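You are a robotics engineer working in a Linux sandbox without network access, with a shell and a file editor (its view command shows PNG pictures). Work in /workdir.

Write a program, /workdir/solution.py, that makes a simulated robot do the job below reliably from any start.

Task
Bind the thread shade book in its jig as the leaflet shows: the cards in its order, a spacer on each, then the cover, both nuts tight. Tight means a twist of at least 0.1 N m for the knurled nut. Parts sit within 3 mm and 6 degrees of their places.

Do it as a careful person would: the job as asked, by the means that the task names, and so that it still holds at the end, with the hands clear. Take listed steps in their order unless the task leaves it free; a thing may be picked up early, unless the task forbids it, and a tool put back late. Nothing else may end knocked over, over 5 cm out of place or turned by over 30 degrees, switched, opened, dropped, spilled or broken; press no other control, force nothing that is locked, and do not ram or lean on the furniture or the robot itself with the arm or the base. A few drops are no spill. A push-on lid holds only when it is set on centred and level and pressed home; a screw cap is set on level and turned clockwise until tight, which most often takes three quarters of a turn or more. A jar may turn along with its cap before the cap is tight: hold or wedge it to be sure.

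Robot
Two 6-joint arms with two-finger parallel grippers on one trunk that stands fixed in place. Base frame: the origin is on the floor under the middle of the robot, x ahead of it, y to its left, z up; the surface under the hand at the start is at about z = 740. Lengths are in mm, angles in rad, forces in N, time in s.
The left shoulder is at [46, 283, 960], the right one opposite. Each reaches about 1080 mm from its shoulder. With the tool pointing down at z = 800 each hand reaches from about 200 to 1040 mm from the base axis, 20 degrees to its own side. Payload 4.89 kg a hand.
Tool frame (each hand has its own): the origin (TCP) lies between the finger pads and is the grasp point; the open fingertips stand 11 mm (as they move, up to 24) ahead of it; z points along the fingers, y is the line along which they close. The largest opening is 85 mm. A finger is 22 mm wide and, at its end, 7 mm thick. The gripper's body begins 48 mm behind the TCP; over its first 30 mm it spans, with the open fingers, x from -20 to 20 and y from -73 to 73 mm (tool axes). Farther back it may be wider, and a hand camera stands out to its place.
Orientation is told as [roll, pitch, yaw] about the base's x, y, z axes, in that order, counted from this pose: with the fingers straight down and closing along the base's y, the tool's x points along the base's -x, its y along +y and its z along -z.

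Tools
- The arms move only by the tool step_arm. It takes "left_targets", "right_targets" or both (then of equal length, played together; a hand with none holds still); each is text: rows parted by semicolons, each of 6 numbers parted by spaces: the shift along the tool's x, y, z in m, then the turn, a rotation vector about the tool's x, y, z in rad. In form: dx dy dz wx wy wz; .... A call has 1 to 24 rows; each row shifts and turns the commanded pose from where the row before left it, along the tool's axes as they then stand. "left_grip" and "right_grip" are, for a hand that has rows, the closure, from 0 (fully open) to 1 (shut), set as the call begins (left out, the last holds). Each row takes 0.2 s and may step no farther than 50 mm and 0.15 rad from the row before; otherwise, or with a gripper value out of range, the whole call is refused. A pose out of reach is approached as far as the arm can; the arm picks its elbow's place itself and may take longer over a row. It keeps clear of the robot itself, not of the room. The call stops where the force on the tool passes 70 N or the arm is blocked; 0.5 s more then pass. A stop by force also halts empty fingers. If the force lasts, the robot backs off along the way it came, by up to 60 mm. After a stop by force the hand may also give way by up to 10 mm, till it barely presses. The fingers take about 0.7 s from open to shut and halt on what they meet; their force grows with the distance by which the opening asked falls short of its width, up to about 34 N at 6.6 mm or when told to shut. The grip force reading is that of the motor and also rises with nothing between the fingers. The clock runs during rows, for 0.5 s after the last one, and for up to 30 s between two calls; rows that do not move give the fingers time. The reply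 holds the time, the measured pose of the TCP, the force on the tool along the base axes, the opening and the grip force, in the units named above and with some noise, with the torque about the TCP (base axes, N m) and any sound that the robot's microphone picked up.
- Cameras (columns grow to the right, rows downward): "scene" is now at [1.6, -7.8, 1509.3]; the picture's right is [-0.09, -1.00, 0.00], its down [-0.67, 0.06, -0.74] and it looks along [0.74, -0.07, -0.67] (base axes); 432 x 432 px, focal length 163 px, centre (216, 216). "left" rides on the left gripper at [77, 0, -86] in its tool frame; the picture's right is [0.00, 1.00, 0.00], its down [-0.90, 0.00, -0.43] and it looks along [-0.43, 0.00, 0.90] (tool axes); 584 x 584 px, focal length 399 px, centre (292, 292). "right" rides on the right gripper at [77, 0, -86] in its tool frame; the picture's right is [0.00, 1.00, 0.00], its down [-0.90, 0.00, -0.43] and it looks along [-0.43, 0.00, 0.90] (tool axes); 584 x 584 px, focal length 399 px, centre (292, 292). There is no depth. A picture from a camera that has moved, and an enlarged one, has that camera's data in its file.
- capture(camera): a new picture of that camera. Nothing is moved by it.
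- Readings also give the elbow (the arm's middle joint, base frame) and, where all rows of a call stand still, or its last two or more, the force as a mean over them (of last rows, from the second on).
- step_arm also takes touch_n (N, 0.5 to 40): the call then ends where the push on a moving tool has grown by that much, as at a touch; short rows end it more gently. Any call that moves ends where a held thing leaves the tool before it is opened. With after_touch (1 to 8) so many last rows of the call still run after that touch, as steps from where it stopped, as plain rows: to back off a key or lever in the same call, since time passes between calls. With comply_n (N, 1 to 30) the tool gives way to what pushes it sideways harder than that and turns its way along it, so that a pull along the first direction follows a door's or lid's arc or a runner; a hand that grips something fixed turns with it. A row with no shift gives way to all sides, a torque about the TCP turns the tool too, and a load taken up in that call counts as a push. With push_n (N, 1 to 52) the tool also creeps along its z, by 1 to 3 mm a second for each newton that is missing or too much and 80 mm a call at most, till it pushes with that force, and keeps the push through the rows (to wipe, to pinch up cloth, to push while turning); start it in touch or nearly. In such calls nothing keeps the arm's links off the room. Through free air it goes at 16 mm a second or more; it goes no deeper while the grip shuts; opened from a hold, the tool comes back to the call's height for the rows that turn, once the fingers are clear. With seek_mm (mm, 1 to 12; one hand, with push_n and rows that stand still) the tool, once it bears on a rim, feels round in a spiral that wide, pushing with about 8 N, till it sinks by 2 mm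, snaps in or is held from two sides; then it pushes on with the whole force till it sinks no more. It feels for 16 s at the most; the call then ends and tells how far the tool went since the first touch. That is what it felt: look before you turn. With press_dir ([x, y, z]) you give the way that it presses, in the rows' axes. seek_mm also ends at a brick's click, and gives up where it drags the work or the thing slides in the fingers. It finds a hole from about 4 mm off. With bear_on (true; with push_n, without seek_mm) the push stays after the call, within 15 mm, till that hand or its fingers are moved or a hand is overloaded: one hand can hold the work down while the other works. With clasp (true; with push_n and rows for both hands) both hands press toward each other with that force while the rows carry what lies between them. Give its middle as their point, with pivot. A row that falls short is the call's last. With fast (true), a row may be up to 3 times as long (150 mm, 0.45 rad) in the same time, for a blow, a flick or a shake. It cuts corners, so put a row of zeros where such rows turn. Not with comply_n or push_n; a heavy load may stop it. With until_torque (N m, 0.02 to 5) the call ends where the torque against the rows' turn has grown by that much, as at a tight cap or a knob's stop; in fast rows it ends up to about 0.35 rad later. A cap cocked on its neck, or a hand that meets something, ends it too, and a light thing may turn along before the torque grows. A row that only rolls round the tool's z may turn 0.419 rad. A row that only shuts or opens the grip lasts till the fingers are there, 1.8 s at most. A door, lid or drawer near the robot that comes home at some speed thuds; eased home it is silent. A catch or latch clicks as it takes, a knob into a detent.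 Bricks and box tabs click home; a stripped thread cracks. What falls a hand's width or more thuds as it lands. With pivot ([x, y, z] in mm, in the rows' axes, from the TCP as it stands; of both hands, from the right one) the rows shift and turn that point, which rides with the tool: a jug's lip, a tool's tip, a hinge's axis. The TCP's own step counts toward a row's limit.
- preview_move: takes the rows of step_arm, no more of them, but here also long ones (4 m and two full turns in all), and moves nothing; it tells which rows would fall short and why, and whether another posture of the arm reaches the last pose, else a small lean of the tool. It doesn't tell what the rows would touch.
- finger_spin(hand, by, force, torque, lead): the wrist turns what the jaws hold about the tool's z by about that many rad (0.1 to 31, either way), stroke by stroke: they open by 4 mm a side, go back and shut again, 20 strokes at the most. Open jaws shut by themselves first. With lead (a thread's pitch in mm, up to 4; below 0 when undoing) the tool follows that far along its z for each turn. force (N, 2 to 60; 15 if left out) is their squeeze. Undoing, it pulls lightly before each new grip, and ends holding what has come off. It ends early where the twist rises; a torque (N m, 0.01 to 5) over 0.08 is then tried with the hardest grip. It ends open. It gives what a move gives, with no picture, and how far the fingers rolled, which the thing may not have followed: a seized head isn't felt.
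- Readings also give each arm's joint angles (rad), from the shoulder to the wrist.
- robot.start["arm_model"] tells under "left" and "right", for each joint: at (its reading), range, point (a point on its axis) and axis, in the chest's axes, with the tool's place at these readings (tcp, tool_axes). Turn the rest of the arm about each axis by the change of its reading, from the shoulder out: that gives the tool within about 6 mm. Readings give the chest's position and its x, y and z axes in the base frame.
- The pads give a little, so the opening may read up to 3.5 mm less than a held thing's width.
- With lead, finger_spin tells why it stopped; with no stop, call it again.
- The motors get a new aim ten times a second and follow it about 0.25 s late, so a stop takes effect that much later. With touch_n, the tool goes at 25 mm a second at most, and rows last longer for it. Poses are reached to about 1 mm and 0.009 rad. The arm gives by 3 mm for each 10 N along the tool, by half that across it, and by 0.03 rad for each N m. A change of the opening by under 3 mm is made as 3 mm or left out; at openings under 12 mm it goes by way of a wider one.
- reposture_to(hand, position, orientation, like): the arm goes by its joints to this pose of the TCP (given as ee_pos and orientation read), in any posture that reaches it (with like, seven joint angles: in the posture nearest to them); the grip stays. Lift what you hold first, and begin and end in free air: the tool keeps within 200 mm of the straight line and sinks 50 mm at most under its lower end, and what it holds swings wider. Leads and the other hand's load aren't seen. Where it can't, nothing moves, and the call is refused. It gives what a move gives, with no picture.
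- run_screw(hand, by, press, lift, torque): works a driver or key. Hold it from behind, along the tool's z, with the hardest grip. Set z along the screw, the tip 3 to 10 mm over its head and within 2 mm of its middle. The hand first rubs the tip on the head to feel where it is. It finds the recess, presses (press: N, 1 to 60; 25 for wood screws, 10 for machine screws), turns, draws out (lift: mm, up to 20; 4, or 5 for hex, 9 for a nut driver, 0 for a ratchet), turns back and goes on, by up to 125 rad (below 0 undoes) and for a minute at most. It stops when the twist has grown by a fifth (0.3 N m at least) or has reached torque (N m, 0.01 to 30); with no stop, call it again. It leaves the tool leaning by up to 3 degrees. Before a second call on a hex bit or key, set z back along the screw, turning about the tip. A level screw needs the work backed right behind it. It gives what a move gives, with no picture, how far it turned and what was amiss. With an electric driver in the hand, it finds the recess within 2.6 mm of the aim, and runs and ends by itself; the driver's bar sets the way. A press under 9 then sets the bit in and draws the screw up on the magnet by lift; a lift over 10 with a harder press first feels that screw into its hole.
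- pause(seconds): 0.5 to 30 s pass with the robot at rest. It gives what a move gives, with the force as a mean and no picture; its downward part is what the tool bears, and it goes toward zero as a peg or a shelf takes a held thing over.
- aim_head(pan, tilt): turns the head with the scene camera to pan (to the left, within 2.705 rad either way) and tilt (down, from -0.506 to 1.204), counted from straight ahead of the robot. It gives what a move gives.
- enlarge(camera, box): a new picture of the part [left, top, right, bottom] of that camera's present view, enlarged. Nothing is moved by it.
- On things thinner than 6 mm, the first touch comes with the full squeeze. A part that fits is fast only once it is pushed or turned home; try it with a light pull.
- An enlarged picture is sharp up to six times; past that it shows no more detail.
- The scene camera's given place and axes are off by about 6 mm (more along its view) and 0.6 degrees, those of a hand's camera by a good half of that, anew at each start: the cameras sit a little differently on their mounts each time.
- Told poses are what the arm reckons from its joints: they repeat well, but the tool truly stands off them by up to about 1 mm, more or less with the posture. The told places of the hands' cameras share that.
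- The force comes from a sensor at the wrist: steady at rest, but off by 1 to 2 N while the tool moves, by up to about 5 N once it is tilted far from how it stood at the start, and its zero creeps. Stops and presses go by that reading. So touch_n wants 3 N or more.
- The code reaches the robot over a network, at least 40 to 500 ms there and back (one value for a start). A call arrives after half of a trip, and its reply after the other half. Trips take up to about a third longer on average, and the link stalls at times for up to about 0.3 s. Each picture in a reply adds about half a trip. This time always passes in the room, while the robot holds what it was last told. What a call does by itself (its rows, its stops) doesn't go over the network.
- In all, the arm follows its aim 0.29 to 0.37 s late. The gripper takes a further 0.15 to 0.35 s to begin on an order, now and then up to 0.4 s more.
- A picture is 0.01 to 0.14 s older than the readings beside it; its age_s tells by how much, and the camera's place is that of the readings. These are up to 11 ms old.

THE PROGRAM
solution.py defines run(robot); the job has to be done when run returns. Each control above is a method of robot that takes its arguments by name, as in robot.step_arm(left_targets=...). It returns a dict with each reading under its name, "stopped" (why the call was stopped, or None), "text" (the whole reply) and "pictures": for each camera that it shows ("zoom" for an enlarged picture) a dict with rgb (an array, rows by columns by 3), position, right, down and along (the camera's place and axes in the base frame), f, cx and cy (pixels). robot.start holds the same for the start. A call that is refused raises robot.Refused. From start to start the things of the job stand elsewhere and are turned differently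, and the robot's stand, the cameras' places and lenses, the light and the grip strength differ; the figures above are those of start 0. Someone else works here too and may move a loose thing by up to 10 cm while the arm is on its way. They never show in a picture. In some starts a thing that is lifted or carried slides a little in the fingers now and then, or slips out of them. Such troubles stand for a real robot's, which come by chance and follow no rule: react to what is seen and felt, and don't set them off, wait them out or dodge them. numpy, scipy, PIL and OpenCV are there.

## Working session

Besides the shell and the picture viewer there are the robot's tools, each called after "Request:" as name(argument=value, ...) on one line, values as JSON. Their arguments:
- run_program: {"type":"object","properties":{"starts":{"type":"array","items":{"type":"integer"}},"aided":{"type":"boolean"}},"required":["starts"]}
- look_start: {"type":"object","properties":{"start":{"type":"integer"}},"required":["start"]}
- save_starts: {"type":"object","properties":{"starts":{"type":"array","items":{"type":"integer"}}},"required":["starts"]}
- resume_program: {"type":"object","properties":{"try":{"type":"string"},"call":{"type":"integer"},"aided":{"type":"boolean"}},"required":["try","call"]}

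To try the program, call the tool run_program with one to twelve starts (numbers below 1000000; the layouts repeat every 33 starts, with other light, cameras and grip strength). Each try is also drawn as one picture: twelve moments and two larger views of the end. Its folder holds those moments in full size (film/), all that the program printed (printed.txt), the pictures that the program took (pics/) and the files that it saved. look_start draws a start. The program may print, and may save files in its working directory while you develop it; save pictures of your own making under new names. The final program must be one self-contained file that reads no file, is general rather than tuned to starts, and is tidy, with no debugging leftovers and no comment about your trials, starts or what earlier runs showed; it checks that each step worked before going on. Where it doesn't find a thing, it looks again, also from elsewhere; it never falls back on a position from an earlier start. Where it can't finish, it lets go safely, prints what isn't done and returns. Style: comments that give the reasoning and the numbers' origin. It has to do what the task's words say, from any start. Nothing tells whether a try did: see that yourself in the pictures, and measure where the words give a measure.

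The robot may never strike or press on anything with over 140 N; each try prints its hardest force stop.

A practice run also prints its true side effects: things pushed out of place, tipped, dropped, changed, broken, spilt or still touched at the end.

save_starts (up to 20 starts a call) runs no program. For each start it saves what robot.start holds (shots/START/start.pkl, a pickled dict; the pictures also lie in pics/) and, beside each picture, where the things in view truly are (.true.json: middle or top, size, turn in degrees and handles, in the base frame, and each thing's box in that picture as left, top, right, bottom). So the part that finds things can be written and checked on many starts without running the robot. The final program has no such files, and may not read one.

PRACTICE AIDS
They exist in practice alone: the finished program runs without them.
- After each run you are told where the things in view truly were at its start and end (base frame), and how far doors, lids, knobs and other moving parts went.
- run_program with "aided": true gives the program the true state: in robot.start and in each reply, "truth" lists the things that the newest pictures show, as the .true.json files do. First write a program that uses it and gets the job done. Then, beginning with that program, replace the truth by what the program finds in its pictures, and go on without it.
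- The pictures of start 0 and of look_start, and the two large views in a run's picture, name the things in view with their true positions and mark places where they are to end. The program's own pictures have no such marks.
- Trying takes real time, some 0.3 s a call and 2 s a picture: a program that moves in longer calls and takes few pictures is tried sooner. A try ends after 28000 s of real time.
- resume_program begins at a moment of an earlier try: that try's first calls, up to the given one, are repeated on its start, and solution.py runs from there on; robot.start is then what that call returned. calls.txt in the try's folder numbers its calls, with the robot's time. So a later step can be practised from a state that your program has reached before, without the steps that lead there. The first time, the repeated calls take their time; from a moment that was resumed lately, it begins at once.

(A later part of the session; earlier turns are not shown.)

```bash
cd /workdir; wc -l src/*.py; cat src/4_fit.py
```

```text
  354 src/1_core.py
  107 src/2_pic.py
   93 src/3_find.py
  165 src/4_fit.py
   51 src/5_leaflet.py
  907 src/6_job.py
 1677 total
# ---- Measuring things by their edges ----------------------------------------
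# A thing's walls are rows of x, y, the outward direction (two numbers), bottom,
# top and a flag for the walls of holes.

def wall(start, end, count, bottom, top):
    """A straight wall with the material on its left."""
    start, end = np.array(start, float), np.array(end, float)
    along = unit(end - start)
    points = start + ((np.arange(count) + 0.5) / count)[:, None] * (end - start)
    return np.c_[points, np.tile([along[1], -along[0], bottom, top, 0], (count, 1))]


def round_wall(x, y, radius, count, top):
    """A round wall; with a radius below zero, that of a hole."""
    out = ring(1, 0, count)[:, :2]
    return np.c_[(x, y) + radius * out, out, np.tile([0, top, radius < 0], (count, 1))]


def part_walls(kind):
    width, thick, hole_x = SHAPES[kind]
    x, y = width / 2, HALF_LENGTH - 0.15
    bare = THREADS_X + 3 if kind in COLOURS else 1.5 - x    # where the bare ends begin
    walls = [wall((x, 2 - y), (x, y - 2), 20, 0, thick),
             wall((x - 1.5, y), (bare, y), 8, 0, thick), wall((bare, -y), (x - 1.5, -y), 8, 0, thick),
             *(round_wall(hole_x, end, -HOLE_RADIUS, 20, thick) for end in (-HOLE_Y, HOLE_Y))]
    if kind not in COLOURS:
        return np.vstack(walls + [wall((-x, y - 2), (-x, 2 - y), 20, 0, thick)])
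    for middle in BLOCK * np.arange(-3.5, 4):
        low, high = middle - 8.15, middle + 8.15
        walls += [wall((THREADS_X, low), (THREADS_X, high), 2, thick, THREADS_TOP),
                  wall((-x, high), (-x, low), 2, 0, THREADS_TOP),
                  wall((0, high), (-x, high), 1, thick, THREADS_TOP),
                  wall((-x, low), (0, low), 1, thick, THREADS_TOP)]
    return np.vstack(walls)


WALLS = {
    **{kind: part_walls(kind) for kind in SHAPES},
    "nut": round_wall(0, 0, NUT_RADIUS, 32, NUT_HEIGHT),
    # The back board's long sides, and its ends between the jig's corner brackets.
    "jig": np.vstack([wall((29 * s, -56 * s), (29 * s, 56 * s), 20, 1.7, 3.9) for s in (1, -1)]
                     + [wall((10 * s, 74.8 * s), (-10 * s, 74.8 * s), 8, 1.7, 3.9) for s in (1, -1)]),
}
TIPS = {"posts": (-1, 1), "right post": (-1,), "left post": (1,)}      # the signs of their y


def post_outline(eye, bottom, ends=(-1, 1)):
    """The posts' flanks from a height up, and the far side of their tips,
    which are chamfered down to a radius of 1.5 mm over the last 2 mm. A post
    seen from straight above is left out: its two rims are easily mixed up."""
    points, along = [], []
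    for foot in dots([HOLE_X], HOLE_Y * np.array(ends), 0):
        sight = (foot - eye) * (1, 1, 0) / (eye[2] - POST_HEIGHT)
        if norm(sight) < 0.14 and len(ends) > 1:
            continue
        for angle in np.linspace(-np.pi / 2, np.pi / 2, 9):
            out = about("z", angle) @ unit(sight)
            rims = [POST_RADIUS * out + (POST_HEIGHT - 2) * UP, 1.5 * out + POST_HEIGHT * UP]
            points.append(foot + max(rims, key=lambda rim: rim @ out + rim[2] * (sight @ out)))
            along.append(np.cross(UP, out))
        for side, z in product((1, -1), np.linspace(bottom, POST_HEIGHT - 3, 6)):
            points.append(foot + side * POST_RADIUS * unit(np.cross(UP, sight)) + z * UP)
            along.append(UP)
    return np.array(points), np.array(along), np.ones(len(points), bool)


def outline(kind, eye):
    """Points on a thing's outline as seen from an eye in its frame, the
    outline's direction there, and whether they belong to a hole or post.

    A wall that faces the eye ends at its bottom edge, any other at its top
    edge. Where much of a facing wall shows, its two edges are easily mixed up,
    so it is left out.
    """
    if kind in TIPS:
        return post_outline(eye, POST_HEIGHT - 6, TIPS[kind])
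    x, y, out_x, out_y, bottom, top, key = WALLS[kind].T
    shown = ((eye[0] - x) * out_x + (eye[1] - y) * out_y) / max(eye[2], 1) * (top - bottom)
    lines = np.c_[x, y, np.where(shown > 0, bottom, top)], np.c_[-out_y, out_x, 0 * x], key > 0
    if kind == "jig":
        return [np.concatenate(pair) for pair in zip(lines, post_outline(eye, 8))]
    return [line[shown < 0.6] for line in lines]


def find_edges(picture, points, along, reach):
    """Looks up to reach mm to either side of outline points for the picture's
    edge. Returns its pixels, its normals, and where one was found."""
    pixels = picture.project(points)
    tangent = unit(picture.project(points + 0.1 * along) - pixels)
    normal = tangent[:, ::-1] * (1, -1)
    reach = np.clip(reach * picture.f / norm(points - picture.camera.p), 1.5, 20)[:, None]
    offsets = np.arange(-reach.max() - 3, reach.max() + 3, 0.5)
    lines = pixels[:, None] + offsets[:, None] * normal[:, None]
    profile = sum(picture.sample(picture.rgb, lines + k * tangent[:, None]) for k in (-1, 0, 1)) / 3
    slope = 2 * norm(gaussian_filter1d(profile, 1.5, axis=1, order=1))      # grey levels a pixel
    peak = (slope >= np.roll(slope, 1, 1)) & (slope >= np.roll(slope, -1, 1)) & (slope > 2.5)
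    merit = (peak * np.sqrt(slope) * np.exp(-(offsets / reach) ** 2) * (abs(offsets) <= reach)
             * (picture.sample(picture.free, lines) > 0.9))
    best, rows = merit.argmax(1).clip(1, len(offsets) - 2), np.arange(len(points))
    before, at, after = (slope[rows, best + k] for k in (-1, 0, 1))
    offset = offsets[best] + 0.25 * (before - after) / np.minimum(before - 2 * at + after, -1e-6)
    return pixels + offset[:, None] * normal, normal, merit[rows, best] > 0


Fit = namedtuple("Fit", "pose share correction")


def fit(pictures, kind, guess, doubt, start=None, reach=3.0):
    """Fits a thing's outline to the edges in pictures of one camera.

    doubt is the guess's standard deviation along and about its own axes; with
    six more numbers, the camera's place on its mount is fitted too. The share
    tells how much of the visible outline lies within a pixel of an edge; holes
    or posts make up half of it.
    """
    steps = np.zeros(len(doubt)) if start is None else start    # in units of doubt

    def state(steps):
        change = np.r_[steps * doubt, np.zeros(12 - len(doubt))]
        return guess.nudged(change[:6]), Pose().nudged(change[6:])

    def misses(steps):
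        pose, correction = state(steps)
        return np.concatenate([((picture.project(pose @ points, picture.camera @ correction) - edge)
                                * normal).sum(1) for picture, points, edge, normal in matches])

    def cost(steps):
        miss = misses(steps)
        return np.r_[np.sign(miss) * np.sqrt(np.log1p((miss / soft) ** 2)) * soft / 0.3, steps]

    for reach in np.geomspace(reach, 0.7, 5):
        pose, correction = state(steps)
        matches, keys, visible = [], [], []
        for picture in pictures:
            seen = copy(picture)
            seen.camera = picture.camera @ correction
            points, along, key = outline(kind, pose.inv() @ seen.camera.p)
            edge, normal, found = find_edges(seen, pose @ points, along @ pose.R.T, reach)
            matches.append((picture, points[found], edge[found], normal[found]))
            keys += list(key[found])
            visible += list(key[seen.sees(pose @ points) | found])
        soft = reach        # misses over this many pixels count less and less
        steps = least_squares(cost, steps, max_nfev=6).x
    met = np.array(keys, bool)[abs(misses(steps)) < 1]
    shares = [(met == flag).sum() / max(visible.count(flag), 8) for flag in set(key)]
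    pose, correction = state(steps)
    return Fit(pose, np.mean(shares), correction)


def measure(picture, kind, guess, doubt, tries=25):
    """The best fit round a guess. It starts from the guess, then from where
    the colours put the thing, then at random, till one explains the edges."""
    doubt, random = np.array(doubt), np.random.default_rng(0)
    best = fit([picture], kind, guess, doubt, reach=2)
    for attempt in range(tries):
        if best.share > 0.88:
            break
        start = random.normal(size=6)
        if attempt == 0:
            step = guess.inv() @ climb(picture, kind, guess, 1.5 * doubt)[0]
            start = np.r_[step.p, vector_of(step.R)] / np.maximum(doubt, 1e-6)
        best = max(best, fit([picture], kind, guess, doubt, start), key=lambda result: result.share)
    return best
```

```bash
cd /workdir; cat src/6_job.py | sed -n 1,470p
```

```text
# ---- The job ----------------------------------------------------------------

# Survey points: y, and the side to which the hand leans. From 430 mm a view
# covers 315 mm away from that side and 55 toward it, up to the fingers, so each
# 150 mm part shows whole in one of them.
STATIONS = {"left": ((260, 1), (440, 1), (380, -1)), "right": ((-130, -1), (-330, -1), (-280, 1))}
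SHIFTS = ((0, 0, 0), (-100, 60, -40), (50, -60, -80))       # of all survey points, for a second look
LEANS = np.radians([0, 10, 20, 28, 35, 40])
HOVER = 60.0                # from this high over its grasp the camera sees a part whole
# How much a thing's pose is in doubt, along and about its own axes:
FLAT = np.array([3, 3, 0.7, 0.005, 0.005, 0.03])    # on the rails or the table
ASKEW = np.array([4, 4, 7, 0.08, 0.08, 0.05])       # anywhere else
SLIDE = np.array([0.7, 4, 2.5, 0.08, 0.04, 0.015])  # in the fingers
# A nut's grasps: the lean, and how far off the pads' middle the nut sits. An
# offset clears a wall beside the nut, or brings it to the pads' low corner.
NUT_GRASPS = ((0, 0), (0, 4), (0, -4), (0.2, 2.5), (0.38, 4.5), (0.55, 6), (0.65, 6.5))
NUT_GAP = 2 * NUT_RADIUS + 8
# To turn a nut over: two leans a quarter turn apart, the smaller with the camera
# on the low side, and the nut's middle in the tool frame, in the pads' corner.
TURNING_LEANS = (1.1, -0.47)
NUT_IN_CORNER = (-6.5, 0, tip_reach(2 * NUT_RADIUS) - 3.5)
ATTEMPTS = 24               # for one part; each step of recovering a dropped one takes one
FINGER_ROOM = 14.0          # a 7 mm finger, opened by 4 mm, and 3 mm to spare


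def grasp_on(kind, side, lean, depth):
    """The tool's pose in a part's frame: across its width, with the pads' low
    corners at a depth under it. It grips 10 mm off the middle, away from the
    camera, so that both holes stay in view and the pads pass between the rails."""
    axes = crosswise(side, lean)
    tips = np.array([0, 10 * side, PAD * np.sin(lean) - depth])
    return Pose(tips - axes[:, 2] * tip_reach(SHAPES[kind].width), axes)


def rake_for(arm, kind, place):
    """How to draw a part nearer: the tool's pose in its frame, leaning forward,
    and whether the fingertips stand 3 mm behind its far edge. Where the arm
    doesn't reach that far, they press on its near half."""
    width, thick, _ = SHAPES[kind]
    for behind, lean in product((True, False), np.radians([15, 20, 25, 30, 35])):
        axes = about("y", -lean) @ FINGERS_DOWN
        corner = (width / 2 + 3 + (4 + thick) * np.tan(lean), 0, -4) if behind else (-width / 4, 0, 12)
        rake = Pose(corner - axes @ (PAD, 0, tip_reach(rake_gap(kind))), axes)
        if arm.reaches(place @ rake, (place @ rake).raised(HOVER)):
            break
    return rake, behind


def rake_gap(kind):
    """Fingertips pass between a card rest's rails (at 50 mm), and outside the
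    spacer rest's (at 32 mm)."""
    return OPEN if kind == "spacer" else 56.0


def fingertips_at(arm, frame):
    """The most upright tool pose that brings the shut fingers' low edge to a frame."""
    for lean in LEANS:
        axes = crosswise(arm.sign, lean)
        pose = frame @ Pose(-axes @ (-PAD * (lean > 0), 0, tip_reach(0)), axes)
        if arm.reaches(pose):
            break
    return pose


def nut_grasp(lean=0, offset=0):
    """The tool's pose in a nut's frame, with the camera on the high side and
    the pads' low corners 2.5 mm over the nut's underside."""
    axes = about("y", lean) @ FINGERS_DOWN
    tips = np.array([-offset, 0, 2.5 + PAD * np.sin(lean)])
    return Pose(tips - axes[:, 2] * tip_reach(2 * NUT_RADIUS), axes)


def crowding(picture, jig, nut, points):
    """The share of some points round a nut under which the table isn't bare."""
    if nut.p[2] > RAILS + 10:       # on the cover, only the posts and the other nut are beside it
        return (from_post(jig, points) < NUT_RADIUS + 3).mean()
    points = points * (1, 1, 0) + nut.p[2] * UP
    pixels = picture.project(points)
    covered = picture.sample((1 - picture.classes["table"]) * picture.free, pixels)
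    # The nut's own image is no obstacle; the jig's plate is almost table-grey.
    own = picture.on_plane(picture.project(nut @ (np.linspace(0, NUT_HEIGHT, 5)[:, None] * UP)), nut.p[2])
    covered[norm(points[:, None] - own).min(1) < NUT_RADIUS + 2.5] = 0
    if nut.p[2] < PLATE - 3:
        covered[(abs(jig.inv() @ points)[:, :2] < PLATE_HALF).all(1)] = 1
    return covered.mean()


def barer_side(picture, kind, place):
    """On which side of a part more of the table is bare: 1 (the spine's) or -1."""
    def bareness(side):
        beside = place @ dots(side * (SHAPES[kind].width / 2 + np.arange(6, 50, 4)), LENGTHWISE, 0)
        return picture.sample(picture.classes["table"] * picture.free, picture.project(beside)).mean()

    return max((1, -1), key=bareness)


def pad_room(kind):
    """How high over a part's seat the pads stay: clear of the layer below, or
    of the threads beside a spacer."""
    return 0.5 + (THREADS_TOP - CARD.thick) * (kind == "spacer")


def pad_corners(gap):
    return dots((-PAD, PAD), (-gap / 2, gap / 2), tip_reach(gap))


def locate_flat(picture, kind, guess, tries):
    """A part's pose near a guess if it lies flat on the rails or the table; else None."""
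    for z in sorted((RAILS, TABLE), key=lambda z: abs(z - guess.p[2])):
        found = measure(picture, kind, level(picture.on_plane(picture.project(guess.p), z), guess.yaw), FLAT, tries)
        # The outline's size tells the height to about a fiftieth of the distance.
        flat = abs(found.pose.p[2] - z) < 0.02 * norm(found.pose.p - picture.camera.p)
        if flat and found.share > 0.82 and shows_colour(picture, kind, found.pose):
            return found._replace(pose=level(found.pose.p, found.pose.yaw).at_height(z))
    return None


def locate(picture, kind, guess, tries):
    """A loose part's pose near a guess, or None. It most likely lies flat;
    failing that, its height and tilt are fitted too."""
    found = locate_flat(picture, kind, guess, tries)
    if found:
        return found
    narrow = (1, 1, 1, 1, 0.1 if kind == "spacer" else 1, 1)     # a spacer doesn't show how it is rolled
    rough, _ = climb(picture, kind, guess, np.array([6, 6, 12, 0.1, 0.25, 0.05]) * narrow)
    starts = guess, rough, Pose(picture.on_plane(picture.project(rough.p), RAILS + 4), rough.R)
    found = max((measure(picture, kind, start, ASKEW * narrow, tries) for start in starts),
                key=lambda result: result.share)
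    if found.share < 0.75 or not shows_colour(picture, kind, found.pose):
        return None
    # It may be flat after all, only far from the guess.
    return locate_flat(picture, kind, found.pose, tries) or found


def roll_of(place):
    """By how much a part lies rolled about its length."""
    return np.arctan2(place.R[2, 0], place.R[2, 2])


def grip_frame(kind, place, upright):
    """The frame in which to grip a part, and its width there. Where it lies
    rolled, the hand rolls with it, or stays upright and reaches for its low edge."""
    width, thick, _ = SHAPES[kind]
    roll = roll_of(place)
    if abs(roll) < 0.1 or not upright:
        return place, width
    rise = abs(np.sin(roll))
    return (place @ Pose(R=about("y", roll))).raised(-rise * width / 2), width * np.cos(roll) + thick * rise


def short_of(frame, grasp, by=HOVER):
    """The tool's pose some way before a grasp, which it nears square to the frame."""
    return frame @ grasp.raised(by)


def sightings(picture, kind):
    """The parts of a kind in a picture, as (merit, pose): found by their
    colours and confirmed by their edges."""
    found = []
    for score, guess in detect(picture, kind, RAILS - 3):
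        result = locate(picture, kind, guess, 2) if score > 0.35 else None
        if result:
            half_turn = kind == "spacer" and abs(result.pose.yaw) > np.pi / 2       # it has no front
            found.append((score + result.share, result.pose @ level((0, 0, 0), np.pi * half_turn)))
    return found


def from_post(jig, points):
    """How far points lie from the nearer post's axis."""
    x, y, _ = (jig.inv() @ points).T
    return np.hypot(x - HOLE_X, abs(y) - HOLE_Y)


def stood_on(picture, nut, z):
    """The pose of a nut that shows at the same spot but stands at height z."""
    middle = NUT_HEIGHT / 2 * UP
    return level(picture.on_plane(picture.project(nut.p + middle), z + middle[2]), nut.yaw).at_height(z)


def nut_sightings(picture, jig, stack):
    """The loose nuts in a picture, as (merit, pose): on the stack, which is
    this high, on the jig's plate, or else taken to be on the table."""
    found = []
    for score, guess in detect(picture, "nut", TABLE):
        for z, half in ((jig.p[2] + stack, (CARD.width / 2, HALF_LENGTH)), (PLATE, PLATE_HALF), (TABLE, np.inf)):
            nut = stood_on(picture, guess, z)
            if (abs(jig.inv() @ nut.p)[:2] < half).all():
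                break
        if z == TABLE:      # the leaflet shows nuts too, but on a blue cover
            score *= 1 - picture.sample(picture.classes["blue"], picture.project(nut @ ring(15, 6))).mean()
        if score > 0.87 and from_post(jig, nut.p) > NUT_RADIUS:
            found.append((score, nut))
    return found


def nut_on_side(picture, guess):
    """The pose of a nut near a guess if it lies on its side, with its axis
    along x; else None. How broad its image is in each direction tells that."""
    def breadths(pixels):
        return np.ptp(pixels @ ring(1, 0, 24)[:, :2].T, axis=0)

    yellow = cv2.morphologyEx(np.uint8(picture.classes["yellow"] > 0.5), cv2.MORPH_OPEN, np.ones((3, 3)))
    _, labels, _, middles = cv2.connectedComponentsWithStats(yellow)
    misses = norm(picture.on_plane(middles[1:], guess.p[2] + NUT_RADIUS) - guess.p - NUT_RADIUS * UP)
    if not (misses < 12).any():
        return None
    patch = np.argwhere(labels == 1 + misses.argmin())[:, ::-1]
    middle = picture.on_plane(patch.mean(0), guess.p[2] + NUT_RADIUS)
    # Its rims are chamfered by about 1.5 mm.
    rims = np.vstack([ring(NUT_RADIUS - chamfer, end * (NUT_HEIGHT / 2 - 1 + chamfer), 24)
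                      for chamfer, end in product((0, 1.5), (1, -1))])
    attitudes = [Pose(middle)] + [level(middle, yaw) @ Pose(R=about("y", np.pi / 2)) for yaw in np.arange(0, 3.1, 0.1)]
    best = min(attitudes, key=lambda pose: np.std(breadths(patch) - breadths(picture.project(pose @ rims))))
    return level(middle, best.yaw).at_height(guess.p[2]) if best.tilt > 1 else None


def locate_nut(picture, guess, cover):
    """A loose nut's pose near a guess, or None, and whether it lies on its side.
    A dropped one may also stand higher than was thought, and so look larger: at
    the cover's edge, only that tells if it is on the cover or on the plate."""
    heights = [TABLE] if guess.p[2] < PLATE - 3 else [PLATE, cover]
    for doubt in (0.2, 6):
        found = measure(picture, "nut", guess, (3, 3, doubt, 0, 0, 0), 6)
        lying = found.share < 0.93 and nut_on_side(picture, guess)
        if lying:
            return lying, True
        if found.share > 0.7 and shows_colour(picture, "nut", found.pose):
            return stood_on(picture, found.pose, min(heights, key=lambda z: abs(z - found.pose.p[2]))), False
    return None, False


def upside_down(picture, nut):
    """A nut's top is closed; its bore is a fifth as bright as the face round it."""
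    middle, face = (picture.sample(picture.rgb, picture.project(nut @ ring(radius, NUT_HEIGHT + 1))).mean()
                    for radius in (1.2, 5.5))
    return middle < 0.6 * face


def twist_of(reply):
    """The twist (N m) at which a spin ended; 0 if it didn't end by one."""
    reason = reply["stopped"] or ""
    slip = re.search(r"about ([\d.]+) N m", reason)
    return float(slip[1]) if slip else np.inf if "torque asked for" in reason else 0


class Binder:
    """Does the job, and keeps what has been seen and done so far."""

    def __init__(self, robot):
        self.robot = robot
        self.arms = [Arm(robot, "left"), Arm(robot, "right")]
        self.working = None     # the one arm that isn't parked
        self.jig = {}           # the jig's pose as each arm reckons it
        self.jig_yaw = {}       # its turn as each arm's calibration gave it
        self.places = {}        # for each kind, the poses of the loose things
        self.first = {}         # for each kind, the first place at which it was seen
        self.home = {}          # for each kind, the place on the rails that was vacated last
        self.needed = {**dict.fromkeys(SHAPES, 1), "spacer": len(COLOURS), "nut": 2}
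        self.height = BOARD_THICK   # of the stack, over the plate
        self.top = {}           # the stack's top as each arm's fingertips feel it
        self.rounds = 0         # of surveys since the last step was done
        self.misses = 0         # of grasps at the present part
        self.turning = None     # the direction in which the nut on the cover was last turned over

    def use(self, arm):
        """Only one arm at a time is over the work."""
        if self.working not in (None, arm):
            self.working.park()
        self.working = arm

    # -- Looking --

    def views(self):
        """Pictures from all survey points, the working arm's first. Each further
        round within one step of the job looks from elsewhere."""
        shift = np.array(SHIFTS[self.rounds % len(SHIFTS)])
        self.rounds += 1
        for arm in sorted(self.arms, key=lambda arm: arm is not self.working):
            self.use(arm)
            for y, side in STATIONS[arm.side]:
                arm.travel(arm.view_of(shift + (860, y, TABLE), 430, side), gap=OPEN)
                yield arm.picture()

    def leaflet_views(self):
        """Pictures of the leaflet: through the head, then through each hand."""
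        self.robot.aim_head(pan=0.0, tilt=0.55)
        whole = Picture(self.robot.capture(camera="scene")["pictures"]["scene"])

        def enlarged(middle, half):
            pixel, half = whole.project(middle), half * whole.f / norm(middle - whole.camera.p)
            box = np.clip(np.r_[pixel - half, pixel + half], 0, len(whole.rgb))
            reply = self.robot.enlarge(camera="scene", box=[int(edge) for edge in box])
            return Picture(reply["pictures"]["zoom"], whole.white)

        behind = np.array([1180, 0, TABLE + 130])
        leaflet = find_leaflet(enlarged(behind, 650))
        if leaflet is not None:
            behind = leaflet.p
            yield enlarged(behind, 270)
        for arm in self.arms:
            self.use(arm)
            arm.travel(arm.aimed_at(behind, 560, about("y", -0.9) @ crosswise(arm.sign, 0.44)), gap=OPEN)
            yield arm.picture()

    def read_leaflet(self):
        for picture in self.leaflet_views():
            leaflet = find_leaflet(picture)
            order = leaflet and card_order(picture, leaflet)
            if order:
                return order
        raise Unfinished("the leaflet could not be read")

    def find_jig(self):
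        for picture in chain.from_iterable(self.views() for _ in SHIFTS):
            for score, pose in detect(picture, "jig", PLATE):
                if score > 0.75:
                    # Board and plate look alike after half a turn; the posts don't.
                    both = [measure(picture, "jig", pose @ level((0, 0, 0), turn), FLAT * (1, 1, 4, 6, 6, 1), 0)
                            for turn in (0, np.pi)]
                    pose = max(both, key=lambda result: result.share).pose
                    return level(pose.p, pose.yaw).at_height(PLATE)
        raise Unfinished("the jig was not found")

    def calibrate(self, arm, jig):
        """Finds the camera's true place on the hand, which is told only to
        several mm, and the jig's pose. Views that differ by a roll of the hand
        tell the two apart; the last view is taken in the working posture."""
        self.use(arm)
        poses = []
        for roll in (1, 0, -1):
            for slant in np.arange(0, 0.8, 0.05):
                axes = (about("z", arm.heading(jig.p)) @ about("y", -slant) @ FINGERS_DOWN
                        @ about("z", roll * arm.sign * np.pi / 2))
                pose = Pose(jig.p - 125 * axes[:, 2], axes)
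                if arm.reaches(pose):
                    break
            poses.append(pose)
        seat = jig @ Pose((HOLE_X, 0, POST_HEIGHT + 25))
        grasps = [seat @ grasp_on("spacer", arm.sign, lean, 0) for lean in LEANS]
        poses.append(next((pose for pose in grasps if arm.reaches(pose)), poses[0]))
        pictures = []
        for pose in poses:
            arm.travel(pose, gap=OPEN)
            pictures.append(arm.picture())

        # The colours give a first estimate, near enough for the edges to take over.
        doubt = np.r_[10, 10, 0.4, 0.002, 0.002, 0.05, 4, 4, 6, 0.01, 0.01, 0.01]
        corners = dots((-29, 29), (-HALF_LENGTH, HALF_LENGTH), BOARD_THICK)
        shown = [picture.project(climb(picture, "jig", jig, (8, 8, 5, 0, 0, 0.03))[0] @ corners)
                 for picture in pictures]

        def cost(steps):
            pose, change = jig.nudged((steps * doubt)[:6]), (steps * doubt)[6:]
            misses = [picture.project(pose @ corners, picture.camera.nudged(change)) - pixels
                      for picture, pixels in zip(pictures, shown)]
            return np.r_[np.ravel(misses) / 3, steps]

        start = least_squares(cost, np.zeros(12), loss="soft_l1").x
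        result = fit(pictures, "jig", jig, doubt, start, reach=4)
        if result.share < 0.7:
            return False
        arm.correction = arm.correction @ result.correction
        pictures[-1].camera = pictures[-1].camera @ result.correction
        self.jig[arm], self.jig_yaw[arm] = level(result.pose.p, result.pose.yaw), result.pose.yaw
        self.sight_posts(arm, pictures[-1])
        self.top[arm] = self.feel_top(arm)
        return True

    def sight_posts(self, arm, picture, which="posts"):
        """Updates the jig's pose from the posts' tips. What the arm reckons is
        off by up to 1 mm with its posture, so this is done near the one in
        which it threads. The turn starts from the calibrated one each time, so
        that errors don't pile up."""
        guess = level(self.jig[arm].p, self.jig_yaw[arm])
        result = fit([picture], which, guess, np.array([0.5, 0.5, 0.2, 0, 0, 0.005]), reach=1.5)
        if result.share > 0.85:
            self.jig[arm] = result.pose

    def survey(self):
        """Finds the loose things anew: of each kind the likeliest sightings, as
        many as are still needed, leaving out what is on the posts."""
        kinds = [kind for kind, count in self.needed.items() if count]
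        found = {kind: [] for kind in kinds}
        for picture in self.views():
            for kind in kinds:
                found[kind] += (sightings(picture, kind) if kind in SHAPES
                                else nut_sightings(picture, self.jig[self.working], self.height))
        for kind in kinds:
            places, stacked = [], [self.seat(self.working, kind)] if kind in SHAPES else []
            for _, pose in sorted(found[kind], key=lambda item: -item[0]):
                if all(norm((pose.p - other.p)[:2]) > 12 for other in places + stacked):
                    places.append(pose)
            self.places[kind] = places[:self.needed[kind]]
            if places:
                self.first.setdefault(kind, level(places[0].p, places[0].yaw).at_height(RAILS))

    def on_rails(self, kind, place):
        """Whether a part lies in its row. A dropped one may lie just as high on something else."""
        offset = self.first[kind].inv() @ place
        return place.p[2] == RAILS and abs(offset.p[1]) < 25 and abs(offset.yaw) < 0.25

    def next_place(self, kind):
        for _ in SHIFTS:
            missing = len(self.places[kind]) < self.needed[kind] and self.rounds < len(SHIFTS)
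            if missing or not self.places[kind]:
                self.survey()
        if not self.places[kind]:
            raise Unfinished(f"no {kind} was found")
        # A dropped spacer may be in the way, as may a nut on the jig; those come first.
        if kind == "spacer":
            return min(self.places[kind], key=lambda pose: (self.on_rails(kind, pose), pose.p[0]))
        middle = self.jig[self.working] @ (0, 0, self.height)
        return min(self.places[kind], key=lambda pose: min(norm(pose.p - middle), 100))

    def confirm(self, arm, kind, place, hover, gap):
        """Measures a part from over it. None if it isn't there any more."""
        self.use(arm)
        arm.travel(hover, gap=gap)
        picture = arm.picture()
        found = locate(picture, kind, place, 5)
        # Only spacers have their like, 50 mm apart.
        near = [found.pose] if found else [pose for _, pose in sightings(picture, kind)
                                           if kind != "spacer" or norm(pose.p - place.p) < 35]
        self.places[kind] = [near[0] if other is place else other for other in self.places[kind]] if near else []
        return near[0] if near else None

    # -- Cards, spacers and cover --

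    def seat(self, arm, kind):
        """Where the next part belongs."""
        return self.jig[arm] @ Pose((HOLE_X - SHAPES[kind].hole_x, 0, self.height))

    def arms_for(self, place):
        """Both arms, the one on the place's side of the jig first."""
        return sorted(self.arms, key=lambda arm: arm.sign * (self.jig[arm].p[1] - place.p[1]))

    def plan(self, kind, place, goal=None):
        """The arm and the most upright grasp that reach both a part and its
        seat, or another goal; for that the hand may face either way."""
        # A deep grasp leaves room for a slide, but the top layers should pass
        # the posts' shoulders before the pads land on the stack.
        depth = np.clip(SHOULDER - 1.2 - self.height - pad_room(kind), 3, 8)
        # On a bare top, only the pads' corners get low enough, so the hand leans.
        leans = LEANS if self.on_rails(kind, place) else LEANS[2:]
        for facing, arm, lean in product((1, -1) if goal else (1,), self.arms_for(place), leans):
            grasp = grasp_on(kind, facing * arm.sign, lean, depth)
            put = (goal or self.seat(arm, kind)) @ grasp
            if arm.reaches(place @ grasp, short_of(place, grasp), put, put.at_height(CLEAR - 10)):
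                return arm, grasp
        return None

    def neighbour(self, kind, place, side):
        """The gap to the next part on a part's near (-1) or far (1) side, with
        that one's kind and pose; 1000 mm stands for none."""
        found = [(1000, None, None)]
        for other_kind in SHAPES:
            for other in self.places[other_kind]:
                x, y, _ = place.inv() @ other.p
                if other is not place and side * x > 0 and abs(y) < 100:
                    found.append((abs(x) - (SHAPES[kind].width + SHAPES[other_kind].width) / 2, other_kind, other))
        return min(found, key=lambda item: item[0])

    def draw_nearer(self, kind, place, by):
        """Slides a part along its rails toward the robot, after any part that
        would leave no room for a finger."""
        room, other_kind, other = self.neighbour(kind, place, -1)
        if room - by < FINGER_ROOM - 1:
            return self.draw_nearer(other_kind, other, by + FINGER_ROOM - room)
        arm = self.arms_for(place)[0]
        rake, behind = rake_for(arm, kind, place)
```

```bash
cd /workdir; cat src/6_job.py | sed -n 470,910p
```

```text
        rake, behind = rake_for(arm, kind, place)
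        place = self.confirm(arm, kind, place, (place @ rake).raised(HOVER), rake_gap(kind))
        if place is None:
            return
        if not arm.move(place @ rake, step=15, touch_n=6):
            if not behind:
                arm.press(15)
            arm.move(arm.aim.shifted(-(by + 3) * place.R[:, 0]), step=15, touch_n=10)
            if behind:
                arm.move(arm.aim.shifted(3 * place.R[:, 0]))
        drawn = place @ Pose((min(0, (place.inv() @ arm.pose @ rake.inv()).p[0]), 0, 0))
        self.places[kind] = [drawn if other is place else other for other in self.places[kind]]
        arm.move(arm.aim.raised(HOVER))

    def drag(self, arm, kind, place, by):
        """Drags a dropped part crosswise by its top, away from what leaves no
        room for a finger. The fingers give by about 3 mm before it follows."""
        across = unit(place.R[:, 0] * (1, 1, 0))
        arm.travel(fingertips_at(arm, level(place.p + 25 * UP)), gap=0)
        arm.press(30, step=4)
        arm.move(arm.aim.shifted((by + 3 * np.sign(by)) * across), step=5, touch_n=15)
        arm.move(arm.aim.raised(HOVER))
        self.places[kind] = [place.shifted(by * across) if other is place else other for other in self.places[kind]]

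    def bring_in_reach(self, kind, place):
        """For a part that no grasp reaches: draws it nearer, or has it looked for again."""
        by = next((by for by in range(5, 160, 5) if self.plan(kind, place @ Pose((4 - by, 0, 0)))), None)
        if by and self.on_rails(kind, place):
            self.draw_nearer(kind, place, by)
        elif self.rounds < 2 * len(SHIFTS):
            self.places[kind] = []
        else:
            raise Unfinished(f"the {kind} part is out of reach")

    def pick(self, kind):
        """Takes the next part of a kind. Returns the arm, the part's pose in its
        tool frame, where to lay it back and whether it can go straight to the
        posts; or None if only a step toward that was done."""
        place = self.next_place(kind)
        home = self.home.get(kind, self.first[kind])
        # Upright fingers get lower beside a rolled part, but a steep one slips
        # out of them. After a miss, the other way is tried.
        preferred = (abs(roll_of(place)) < 0.45) == (self.misses % 2 == 0)
        for upright in (preferred, not preferred):
            frame, width = grip_frame(kind, place, upright)
            ready = frame is place and self.plan(kind, place)
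            plan = ready or (not self.on_rails(kind, place) and self.plan(kind, frame, home))
            if plan:
                break
        else:
            self.bring_in_reach(kind, place)
            return None
        arm, grasp = plan
        seen = self.confirm(arm, kind, place, short_of(frame, grasp), width + 8)
        if seen is None:
            return None
        on_rails = self.on_rails(kind, seen)
        near, far = (self.neighbour(kind, seen, side)[0] for side in (-1, 1))
        aside = np.clip((far - near) / 2, -FINGER_ROOM, FINGER_ROOM)    # toward the wider gap
        if on_rails and min(near, far) < FINGER_ROOM - 4 and abs(aside) > 3:
            self.drag(arm, kind, seen, aside)
            return None
        frame, across = grip_frame(kind, seen, upright)
        as_planned = abs(across - width) < 3 and (frame is seen or not ready)
        if not (as_planned and arm.reaches(frame @ grasp, limit=FULL_SPAN - 7)):
            return None
        # Only over the rails is the way down known to be free.
        arm.move(short_of(frame, grasp, 16 if on_rails else HOVER))
        # On a bare top the fingers touch down early. They stay in touch, or they would ride up on the part.
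        arm.move(frame @ grasp, step=5, touch_n=5)
        pad_bottoms = (frame.inv() @ arm.pose @ pad_corners(width))[:, 2].reshape(2, 2).min(0)
        blocked = pad_bottoms.max() > SHAPES[kind].thick - 0.7 + (SHAPES[kind].width - across)
        if not blocked:
            if arm.clamp(across):
                self.places[kind].remove(seen)
                if on_rails:
                    home = self.home[kind] = seen
                back = home if arm.reaches(home @ grasp, limit=FULL_SPAN - 7) else seen
                hold = arm.pose.inv() @ frame
                # The fingers centre it.
                return arm, hold.shifted((0, -hold.p[1], 0)), back, bool(ready)
            if arm.gap > across - 7:    # fingers that met nothing may stand on the part, and would drag it
                arm.grip(max(arm.gap, across) + 8)
        arm.move(arm.aim.shifted(HOVER * frame.R[:, 2]), step=15)
        self.misses += 1
        if on_rails:
            if min(near, far) < FINGER_ROOM + 4:    # the gaps are known only to about 4 mm
                self.drag(arm, kind, seen, aside)
            self.places[kind] = []      # what was in the way may also be a part that has moved
        elif blocked and (abs(roll_of(seen)) < 0.1 or self.misses % 2 == 0):
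            self.drag(arm, kind, seen, 25 * barer_side(arm.picture(), kind, seen))
        return None

    def held(self, arm, kind, hold):
        """The held part's pose in the tool frame, measured anew."""
        return arm.pose.inv() @ measure(arm.picture(), kind, arm.pose @ hold, SLIDE).pose

    def thread(self, arm, kind, hold):
        """Brings the held part's holes over the posts and lowers it to just
        over its seat. False if the part is lost or won't go on."""
        seat, (width, _, hole_x) = self.seat(arm, kind), SHAPES[kind]
        tips, shoulder = self.jig[arm].p[2] + POST_HEIGHT, self.jig[arm].p[2] + SHOULDER

        def tool_for(z):
            return seat.at_height(z) @ hold.inv()

        def hole_heights():
            return (arm.pose @ hold @ dots([hole_x], (-HOLE_Y, HOLE_Y), 0))[:, 2]

        if arm.travel(tool_for(tips + 14), clear=tool_for(tips + 14).p[2], step=30):
            return False
        for _ in range(4):
            hold = self.held(arm, kind, hold)
            if not arm.holds or arm.place(tool_for(tips + 3)):
                return False
            depth = -(hold.inv() @ pad_corners(width))[:, 2].min()
            low = seat.p[2] + max(depth + pad_room(kind), 1)
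            arm.move(arm.aim.raised(low - tips - 3), step=5, touch_n=5)
            hold = self.held(arm, kind, hold)
            # A hole that missed its post has stayed up on the tip.
            if hole_heights().max() < tips - 4:
                break
            if arm.move(arm.aim.raised(tips + 12 - hole_heights().min()), step=10):
                return False
        else:
            return False
        # The holes have only 0.8 mm of play on the shafts, about what the arm
        # errs by. One that has caught on a shoulder comes off it in a small circle.
        for radius in (0.7, 1.2):
            z = hole_heights().max()
            if z < max(shoulder - 1.5, low + 0.7):
                break
            arm.circle(tool_for(z), radius, min(2.5, z - low))
            arm.move(tool_for(low), step=5, touch_n=5)
        return arm.holds

    def feel_top(self, arm, expected=np.inf):
        """The height of the stack's spine, felt with the shut fingers midway
        between the posts. A part that lies higher than expected has caught on
        a tip, a shoulder or one of the jig's corners; rubbed round, it drops off."""
        over = fingertips_at(arm, self.jig[arm] @ Pose((HOLE_X, 0, POST_HEIGHT + 3)))
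        arm.travel(over, clear=over.p[2], gap=0)
        arm.move(over.raised(self.height + 5 - POST_HEIGHT), step=5, touch_n=4)
        for radius in (1.2, 2.4, 3.6, 5, None):
            arm.press(POST_HEIGHT)
            top = (arm.pose @ pad_corners(0))[:, 2].min()
            if top < expected + 0.8 or not radius:
                break
            arm.circle(over.at_height(arm.aim.p[2]), radius, 1.5)
        arm.move(over)
        return top

    def seated(self, arm, kind, view):
        """Whether the part lies flat on the stack, by touch and then by sight
        from a tool pose. One that lies askew there is the next to be picked."""
        width, thick, hole_x = SHAPES[kind]
        excess = self.feel_top(arm, self.top[arm] + thick) - self.top[arm] - thick
        arm.travel(view, clear=0, gap=OPEN)
        picture = arm.picture()
        self.sight_posts(arm, picture)
        seat = self.seat(arm, kind)
        found = measure(picture, kind, seat, FLAT * (0.2, 0.2, 1, 1, 1, 0.3), 6)
        # A hole that has missed its post lies at least both radii, nearly 6 mm, from it.
        holes = dots([hole_x], (-HOLE_Y, HOLE_Y), 0)
        threaded = found.share > 0.7 and norm((found.pose @ holes - seat @ holes)[:, :2]).max() < 4
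        if abs(excess) < 1.2 and threaded and shows_colour(picture, kind, seat, 0.6):
            # Each layer gives by about 0.1 mm under the touch, so the next is compared with this one.
            self.top = {each: top + thick + excess for each, top in self.top.items()}
            return True
        # It may lie level, or lean from its fore edge's place up to the posts' tips.
        slope = np.arctan2(POST_HEIGHT - self.height, width / 2 + hole_x)
        leaning = seat @ Pose((-width / 2, 0, 0), about("y", -slope)) @ Pose((width / 2, 0, 0))
        found = excess > -1.2 and (locate(picture, kind, seat.raised(excess), 12) or locate(picture, kind, leaning, 12))
        self.places[kind] = [found.pose] if found else []
        return False

    def put_back(self, arm, kind, hold, place):
        """Lays a held part down, to be gripped anew. False if it is lost on the way."""
        tool = place @ hold.inv()
        if not arm.holds or arm.travel(tool.raised(30), step=30):
            return False
        arm.move(tool.raised(-3), step=5, touch_n=4)
        self.places[kind].append(place)
        return True

    def add(self, kind):
        """Puts the next part on the stack."""
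        self.rounds = self.misses = 0
        for _ in range(ATTEMPTS):
            taken = self.pick(kind)
            if taken is None:
                continue
            arm, hold, place, ready = taken
            laid_back = not (ready and self.thread(arm, kind, hold)) and self.put_back(arm, kind, hold, place)
            arm.grip(SHAPES[kind].width + 8)
            arm.move(arm.aim.raised(10), arm.aim.at_height(max(arm.aim.p[2] + 10, CLEAR - 25)), step=25)
            if laid_back:
                continue
            # Even a part that slipped from the fingers may have dropped into place.
            if ready and self.seated(arm, kind, (self.seat(arm, kind) @ hold.inv()).at_height(CLEAR - 10)):
                self.height += SHAPES[kind].thick
                self.needed[kind] -= 1
                return
            if not ready:
                self.places[kind] = []
        raise Unfinished(f"the {kind} part could not be put on the posts")

    # -- Nuts --

    def tip(self, arm, post):
        """A nut's pose on a post's tip, turned so that the hand stands as it
        does with the cards."""
        return self.jig[arm] @ level((HOLE_X, TIPS[post][0] * HOLE_Y, POST_HEIGHT), arm.sign * np.pi / 2)

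    def tool_at_tip(self, arm, post, hold):
        """The tool's pose that brings a held nut onto a post's tip, turned
        further where only then it leans the way the arm must reach."""
        poses = [self.tip(arm, post) @ level((0, 0, 0), arm.sign * turn) @ hold.inv() for turn in (0, 0.4, 0.8)]
        return min(poses, key=lambda pose: max(arm.span(pose.at_height(CLEAR)), EASY_SPAN))

    def plan_nut(self, picture, frames, post):
        """The arm, the grasp and that one of a nut's frames which reach both
        nut and post and leave the fingers the most room."""
        options = []
        for arm, (lean, offset) in product(self.arms, NUT_GRASPS):
            grasp = nut_grasp(lean, offset)
            if not arm.reaches(self.tool_at_tip(arm, post, grasp.inv()).at_height(CLEAR)):
                continue
            # Fingers, as far up as a rest is high; then the gripper's body and the camera.
            fingers = dots(np.linspace(-13, 13 + 16 * np.tan(lean), 8) - offset, (-24, -18, -12, 12, 18, 24), 0)
            hand = grasp @ np.r_[dots((-30, 30), (-75, -40, 40, 75), -60), dots((70, 100), (-25, 25), -86)]
            for nut in frames:
                if arm.reaches(nut @ grasp, (nut @ grasp).at_height(CLEAR)):
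                    cost = (30 * crowding(picture, self.jig[arm], nut, nut @ fingers)
                            + 0.15 * crowding(picture, self.jig[arm], nut, nut @ hand)
                            + lean + 0.02 * abs(offset) + 0.05 * (arm is not self.working)
                            + 0.01 * abs(arm.twist(nut @ grasp) - arm.sign * np.pi / 2))
                    options.append((cost, arm, grasp, nut))
        if not options:
            raise Unfinished("a nut is out of reach")
        return min(options, key=lambda option: option[0])[1:]

    def turn_nut(self, frames, middle):
        """Gives a nut on the cover a quarter turn: gripped at its middle's
        height leaning far one way, it is let go leaning the other."""
        def tool(frame, lean, height):
            axes = about("y", lean) @ FINGERS_DOWN
            return frame @ Pose(height * UP - axes @ NUT_IN_CORNER, axes)

        def swing(frame):
            return [tool(frame, lean, 16) for lean in np.linspace(*TURNING_LEANS, 7)]

        # A further quarter turn must go on the same way round, or it would undo the last.
        onward = [frame for frame in frames if self.turning is None or np.cos(frame.yaw - self.turning) > 0]
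        arm, frame = min(product(self.arms, onward), key=lambda pair: max(map(pair[0].span, swing(pair[1]))))
        self.turning = frame.yaw
        self.use(arm)
        if arm.travel(tool(frame, TURNING_LEANS[0], 35), gap=NUT_GAP):
            return
        # Tilted this far, the force sensor errs by 5 N.
        arm.move(tool(frame, TURNING_LEANS[0], middle), step=5, touch_n=10)
        if arm.clamp(2 * NUT_RADIUS) and not arm.move(*swing(frame)):
            arm.move(arm.aim.raised(-6), step=2, touch_n=6)
        arm.grip(NUT_GAP)
        arm.move(arm.aim.raised(30))

    def pick_nut(self, post):
        """Takes the next nut. Returns the arm, the nut's pose in its tool frame
        and whether it can go straight to the post; or None."""
        place = self.next_place("nut")
        others = [other for other in self.places["nut"] if other is not place]
        self.places["nut"] = []     # whatever goes wrong below, they are looked for anew
        arm = self.arms_for(place)[0]
        self.use(arm)
        arm.travel(arm.view_of(place.p, 220), gap=OPEN)
        picture = arm.picture()
        cover = self.jig[arm].p[2] + self.height
        nut, lying = locate_nut(picture, place, cover)
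        if nut is None:
            return None
        # One on its side is gripped about across its axis; the pads square it up.
        yaws = (nut.yaw + np.add.outer((0, np.pi), (0, -0.3, 0.3)).ravel() if lying
                else self.jig[arm].yaw + np.radians(np.arange(0, 360, 10)))
        frames = [level(nut.p, yaw) for yaw in yaws]
        toppled = lying or upside_down(picture, nut)
        if toppled and norm(nut.p - self.jig[arm] @ (0, 0, self.height)) < 10:
            self.turn_nut(frames, NUT_RADIUS if lying else NUT_HEIGHT / 2 + 1)
            self.places["nut"] = [nut, *others]
            return None
        arm, grasp, nut = self.plan_nut(picture, frames, post)
        self.use(arm)
        # Measured again with the hand turned as it grips, the camera's error drops out.
        arm.travel((nut @ grasp).raised(HOVER), gap=NUT_GAP)
        seen, _ = locate_nut(arm.picture(), nut, cover)
        if seen is None:
            return None
        nut = Pose(seen.p, nut.R)
        arm.move((nut @ grasp).raised(30))
        early = arm.move(nut @ grasp, step=5, touch_n=5)
        if early:       # the fingers have met what it stands on
            arm.move(arm.aim.raised(2.5))
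            nut = nut.raised(arm.pose.p[2] - (nut @ grasp).p[2])
        if not arm.clamp(2 * NUT_RADIUS):
            arm.grip(NUT_GAP)
            arm.move(arm.aim.raised(HOVER))
            return None
        self.places["nut"] = others
        hold = arm.pose.inv() @ nut
        # A hand that leans far hides the post behind the nut.
        return arm, hold.shifted((0, -hold.p[1], 0)), hold.tilt > np.pi - 0.3 and not (early or toppled)

    def set_nut(self, arm, hold, post):
        """Sets the held nut on a post. False if it is lost, has slid in the
        fingers, or doesn't find the post."""
        over = self.tool_at_tip(arm, post, hold)
        # From here the camera sees the tip past the nut.
        if arm.travel((over @ hold @ Pose((8, 0, 18)) @ hold.inv()), step=30):
            return False
        picture = arm.picture()
        self.sight_posts(arm, picture, post)
        # A slide down the fingers and one along them look alike, so a nut that slid is gripped anew.
        found = measure(picture, "nut", arm.pose @ hold, np.array([1.5, 0.6, 0.4, 0, 0, 0]), 6)
        if found.share < 0.7 or norm(found.pose.p - (arm.pose @ hold).p) > 1.6:
            return False
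        hold, tip = arm.pose.inv() @ found.pose, self.tip(arm, post).p
        over = over.shifted(tip - (over @ hold).p)
        if arm.place(over.raised(3), 0.25):
            return False
        # The bore takes the tip from about 1 mm off; circles under a light push find it from farther.
        for radius in (0.8, 1.6, 2.4, None):
            arm.press(NUT_ENTRY + 5, step=1.5)
            if not arm.holds or (arm.pose @ hold).p[2] < tip[2] - NUT_ENTRY / 2:
                return arm.holds
            if radius:
                arm.circle(over.at_height(arm.aim.p[2]), radius, 0.5)
        # Lifting a nut that the thread has caught would lift the book. Such a nut won't go sideways.
        eased = arm.aim.raised(1.5)
        arm.move(eased)
        caught = arm.move(eased @ Pose((0, 4, 0)), step=1, touch_n=4)
        arm.move(eased)
        return bool(caught)

    def rest_nut(self, arm, hold, post):
        """Stands the held nut on the cover, where it can be gripped anew,
        upright. False if it is lost on the way."""
        place = self.jig[arm] @ Pose((0, 0, self.height))
        tool = self.tool_at_tip(arm, post, hold)
        tool = tool.shifted(place.p - (tool @ hold).p)
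        if not arm.holds or arm.travel(tool.raised(15), step=30):
            return False
        arm.press(20)
        self.places["nut"].insert(0, place)
        self.turning = None
        return True

    def nut_height(self, arm, post, expected):
        """How high over the cover a nut stands on a post; None if none shows there."""
        cover, picture = self.jig[arm].p[2] + self.height, arm.picture()
        found = measure(picture, "nut", self.tip(arm, post).at_height(cover + expected),
                        np.array([0.6, 0.6, 2, 0, 0, 0]), 6)
        on_post = norm((found.pose.p - self.tip(arm, post).p)[:2]) < 3 and shows_colour(picture, "nut", found.pose)
        return found.pose.p[2] - cover if found.share > 0.6 and on_post else None

    def tighten(self, post, height):
        """Spins down the nut that stands this high over the cover, till it lies
        on the cover and bears the twist. False if no nut is on the post."""
        def grip_at(arm, height):
            return self.tip(arm, post).at_height(self.jig[arm].p[2] + self.height + height) @ nut_grasp()

        arm = min(self.arms, key=lambda arm: max(arm.span(grip_at(arm, 25)), EASY_SPAN) - (arm is self.working))
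        self.use(arm)
        arm.travel(grip_at(arm, height + 18), clear=CLEAR - 15, gap=NUT_GAP)
        if self.nut_height(arm, post, height) is None:
            return False
        arm.move(grip_at(arm, height), step=5, touch_n=5)
        for _ in range(8):
            # Once the nut should be down, fingers that roll on without a stop are slipping.
            torque = TIGHT if height > -PITCH else LEAST_TIGHT
            reply = self.robot.finger_spin(hand=arm.side, by=16 if height > 0 else 4, lead=PITCH, torque=torque)
            arm.take(reply)
            height -= reply["fingers rolled"] * PITCH / (2 * np.pi)
            if twist_of(reply) >= LEAST_TIGHT:
                arm.move(arm.aim.raised(18), step=9)
                height = self.nut_height(arm, post, 0)
                if height is not None and height < 3:
                    return True
                break
            # The hand drifts a little with each stroke.
            arm.place(Pose(grip_at(arm, max(height, 0)).p, about("z", arm.pose.yaw) @ FINGERS_DOWN), 0.5)
        raise Unfinished(f"the nut on the {post} is not tight on the cover")

    def fasten(self, post):
        """Puts a nut on a post and tightens it."""
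        self.rounds = 0
        for _ in range(ATTEMPTS):
            taken = self.pick_nut(post)
            if taken is None:
                continue
            arm, hold, ready = taken
            rested = not (ready and self.set_nut(arm, hold, post)) and self.rest_nut(arm, hold, post)
            arm.grip(NUT_GAP)
            arm.move(arm.aim.raised(20), step=10)
            # Even a nut that slipped from the fingers may have stayed on the post.
            if not rested and self.tighten(post, POST_HEIGHT - NUT_ENTRY - self.height):
                self.needed["nut"] -= 1
                return
        raise Unfinished(f"no nut could be set on the {post}")

    def bind(self):
        for arm in self.arms:
            arm.park()
        order = self.read_leaflet()
        jig = self.find_jig()
        for arm in self.arms:
            if not (self.calibrate(arm, jig) or self.calibrate(arm, jig)):
                raise Unfinished(f"the {arm.side} camera could not be calibrated on the jig")
        self.rounds = 0
        self.survey()
        for colour in order:
            self.add(colour)
            self.add("spacer")
        self.add("cover")
        for post in ("left post", "right post"):
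            self.fasten(post)
        # The second nut presses the stack down further, which may ease the first.
        if not self.tighten("left post", 0):
            raise Unfinished("the first nut is no longer on its post")


def run(robot):
    binder = Binder(robot)
    try:
        binder.bind()
    except (Unfinished, robot.Refused) as reason:
        print(f"Not done: {reason}.")
    for arm in binder.arms:
        arm.let_go()
        arm.park()
```

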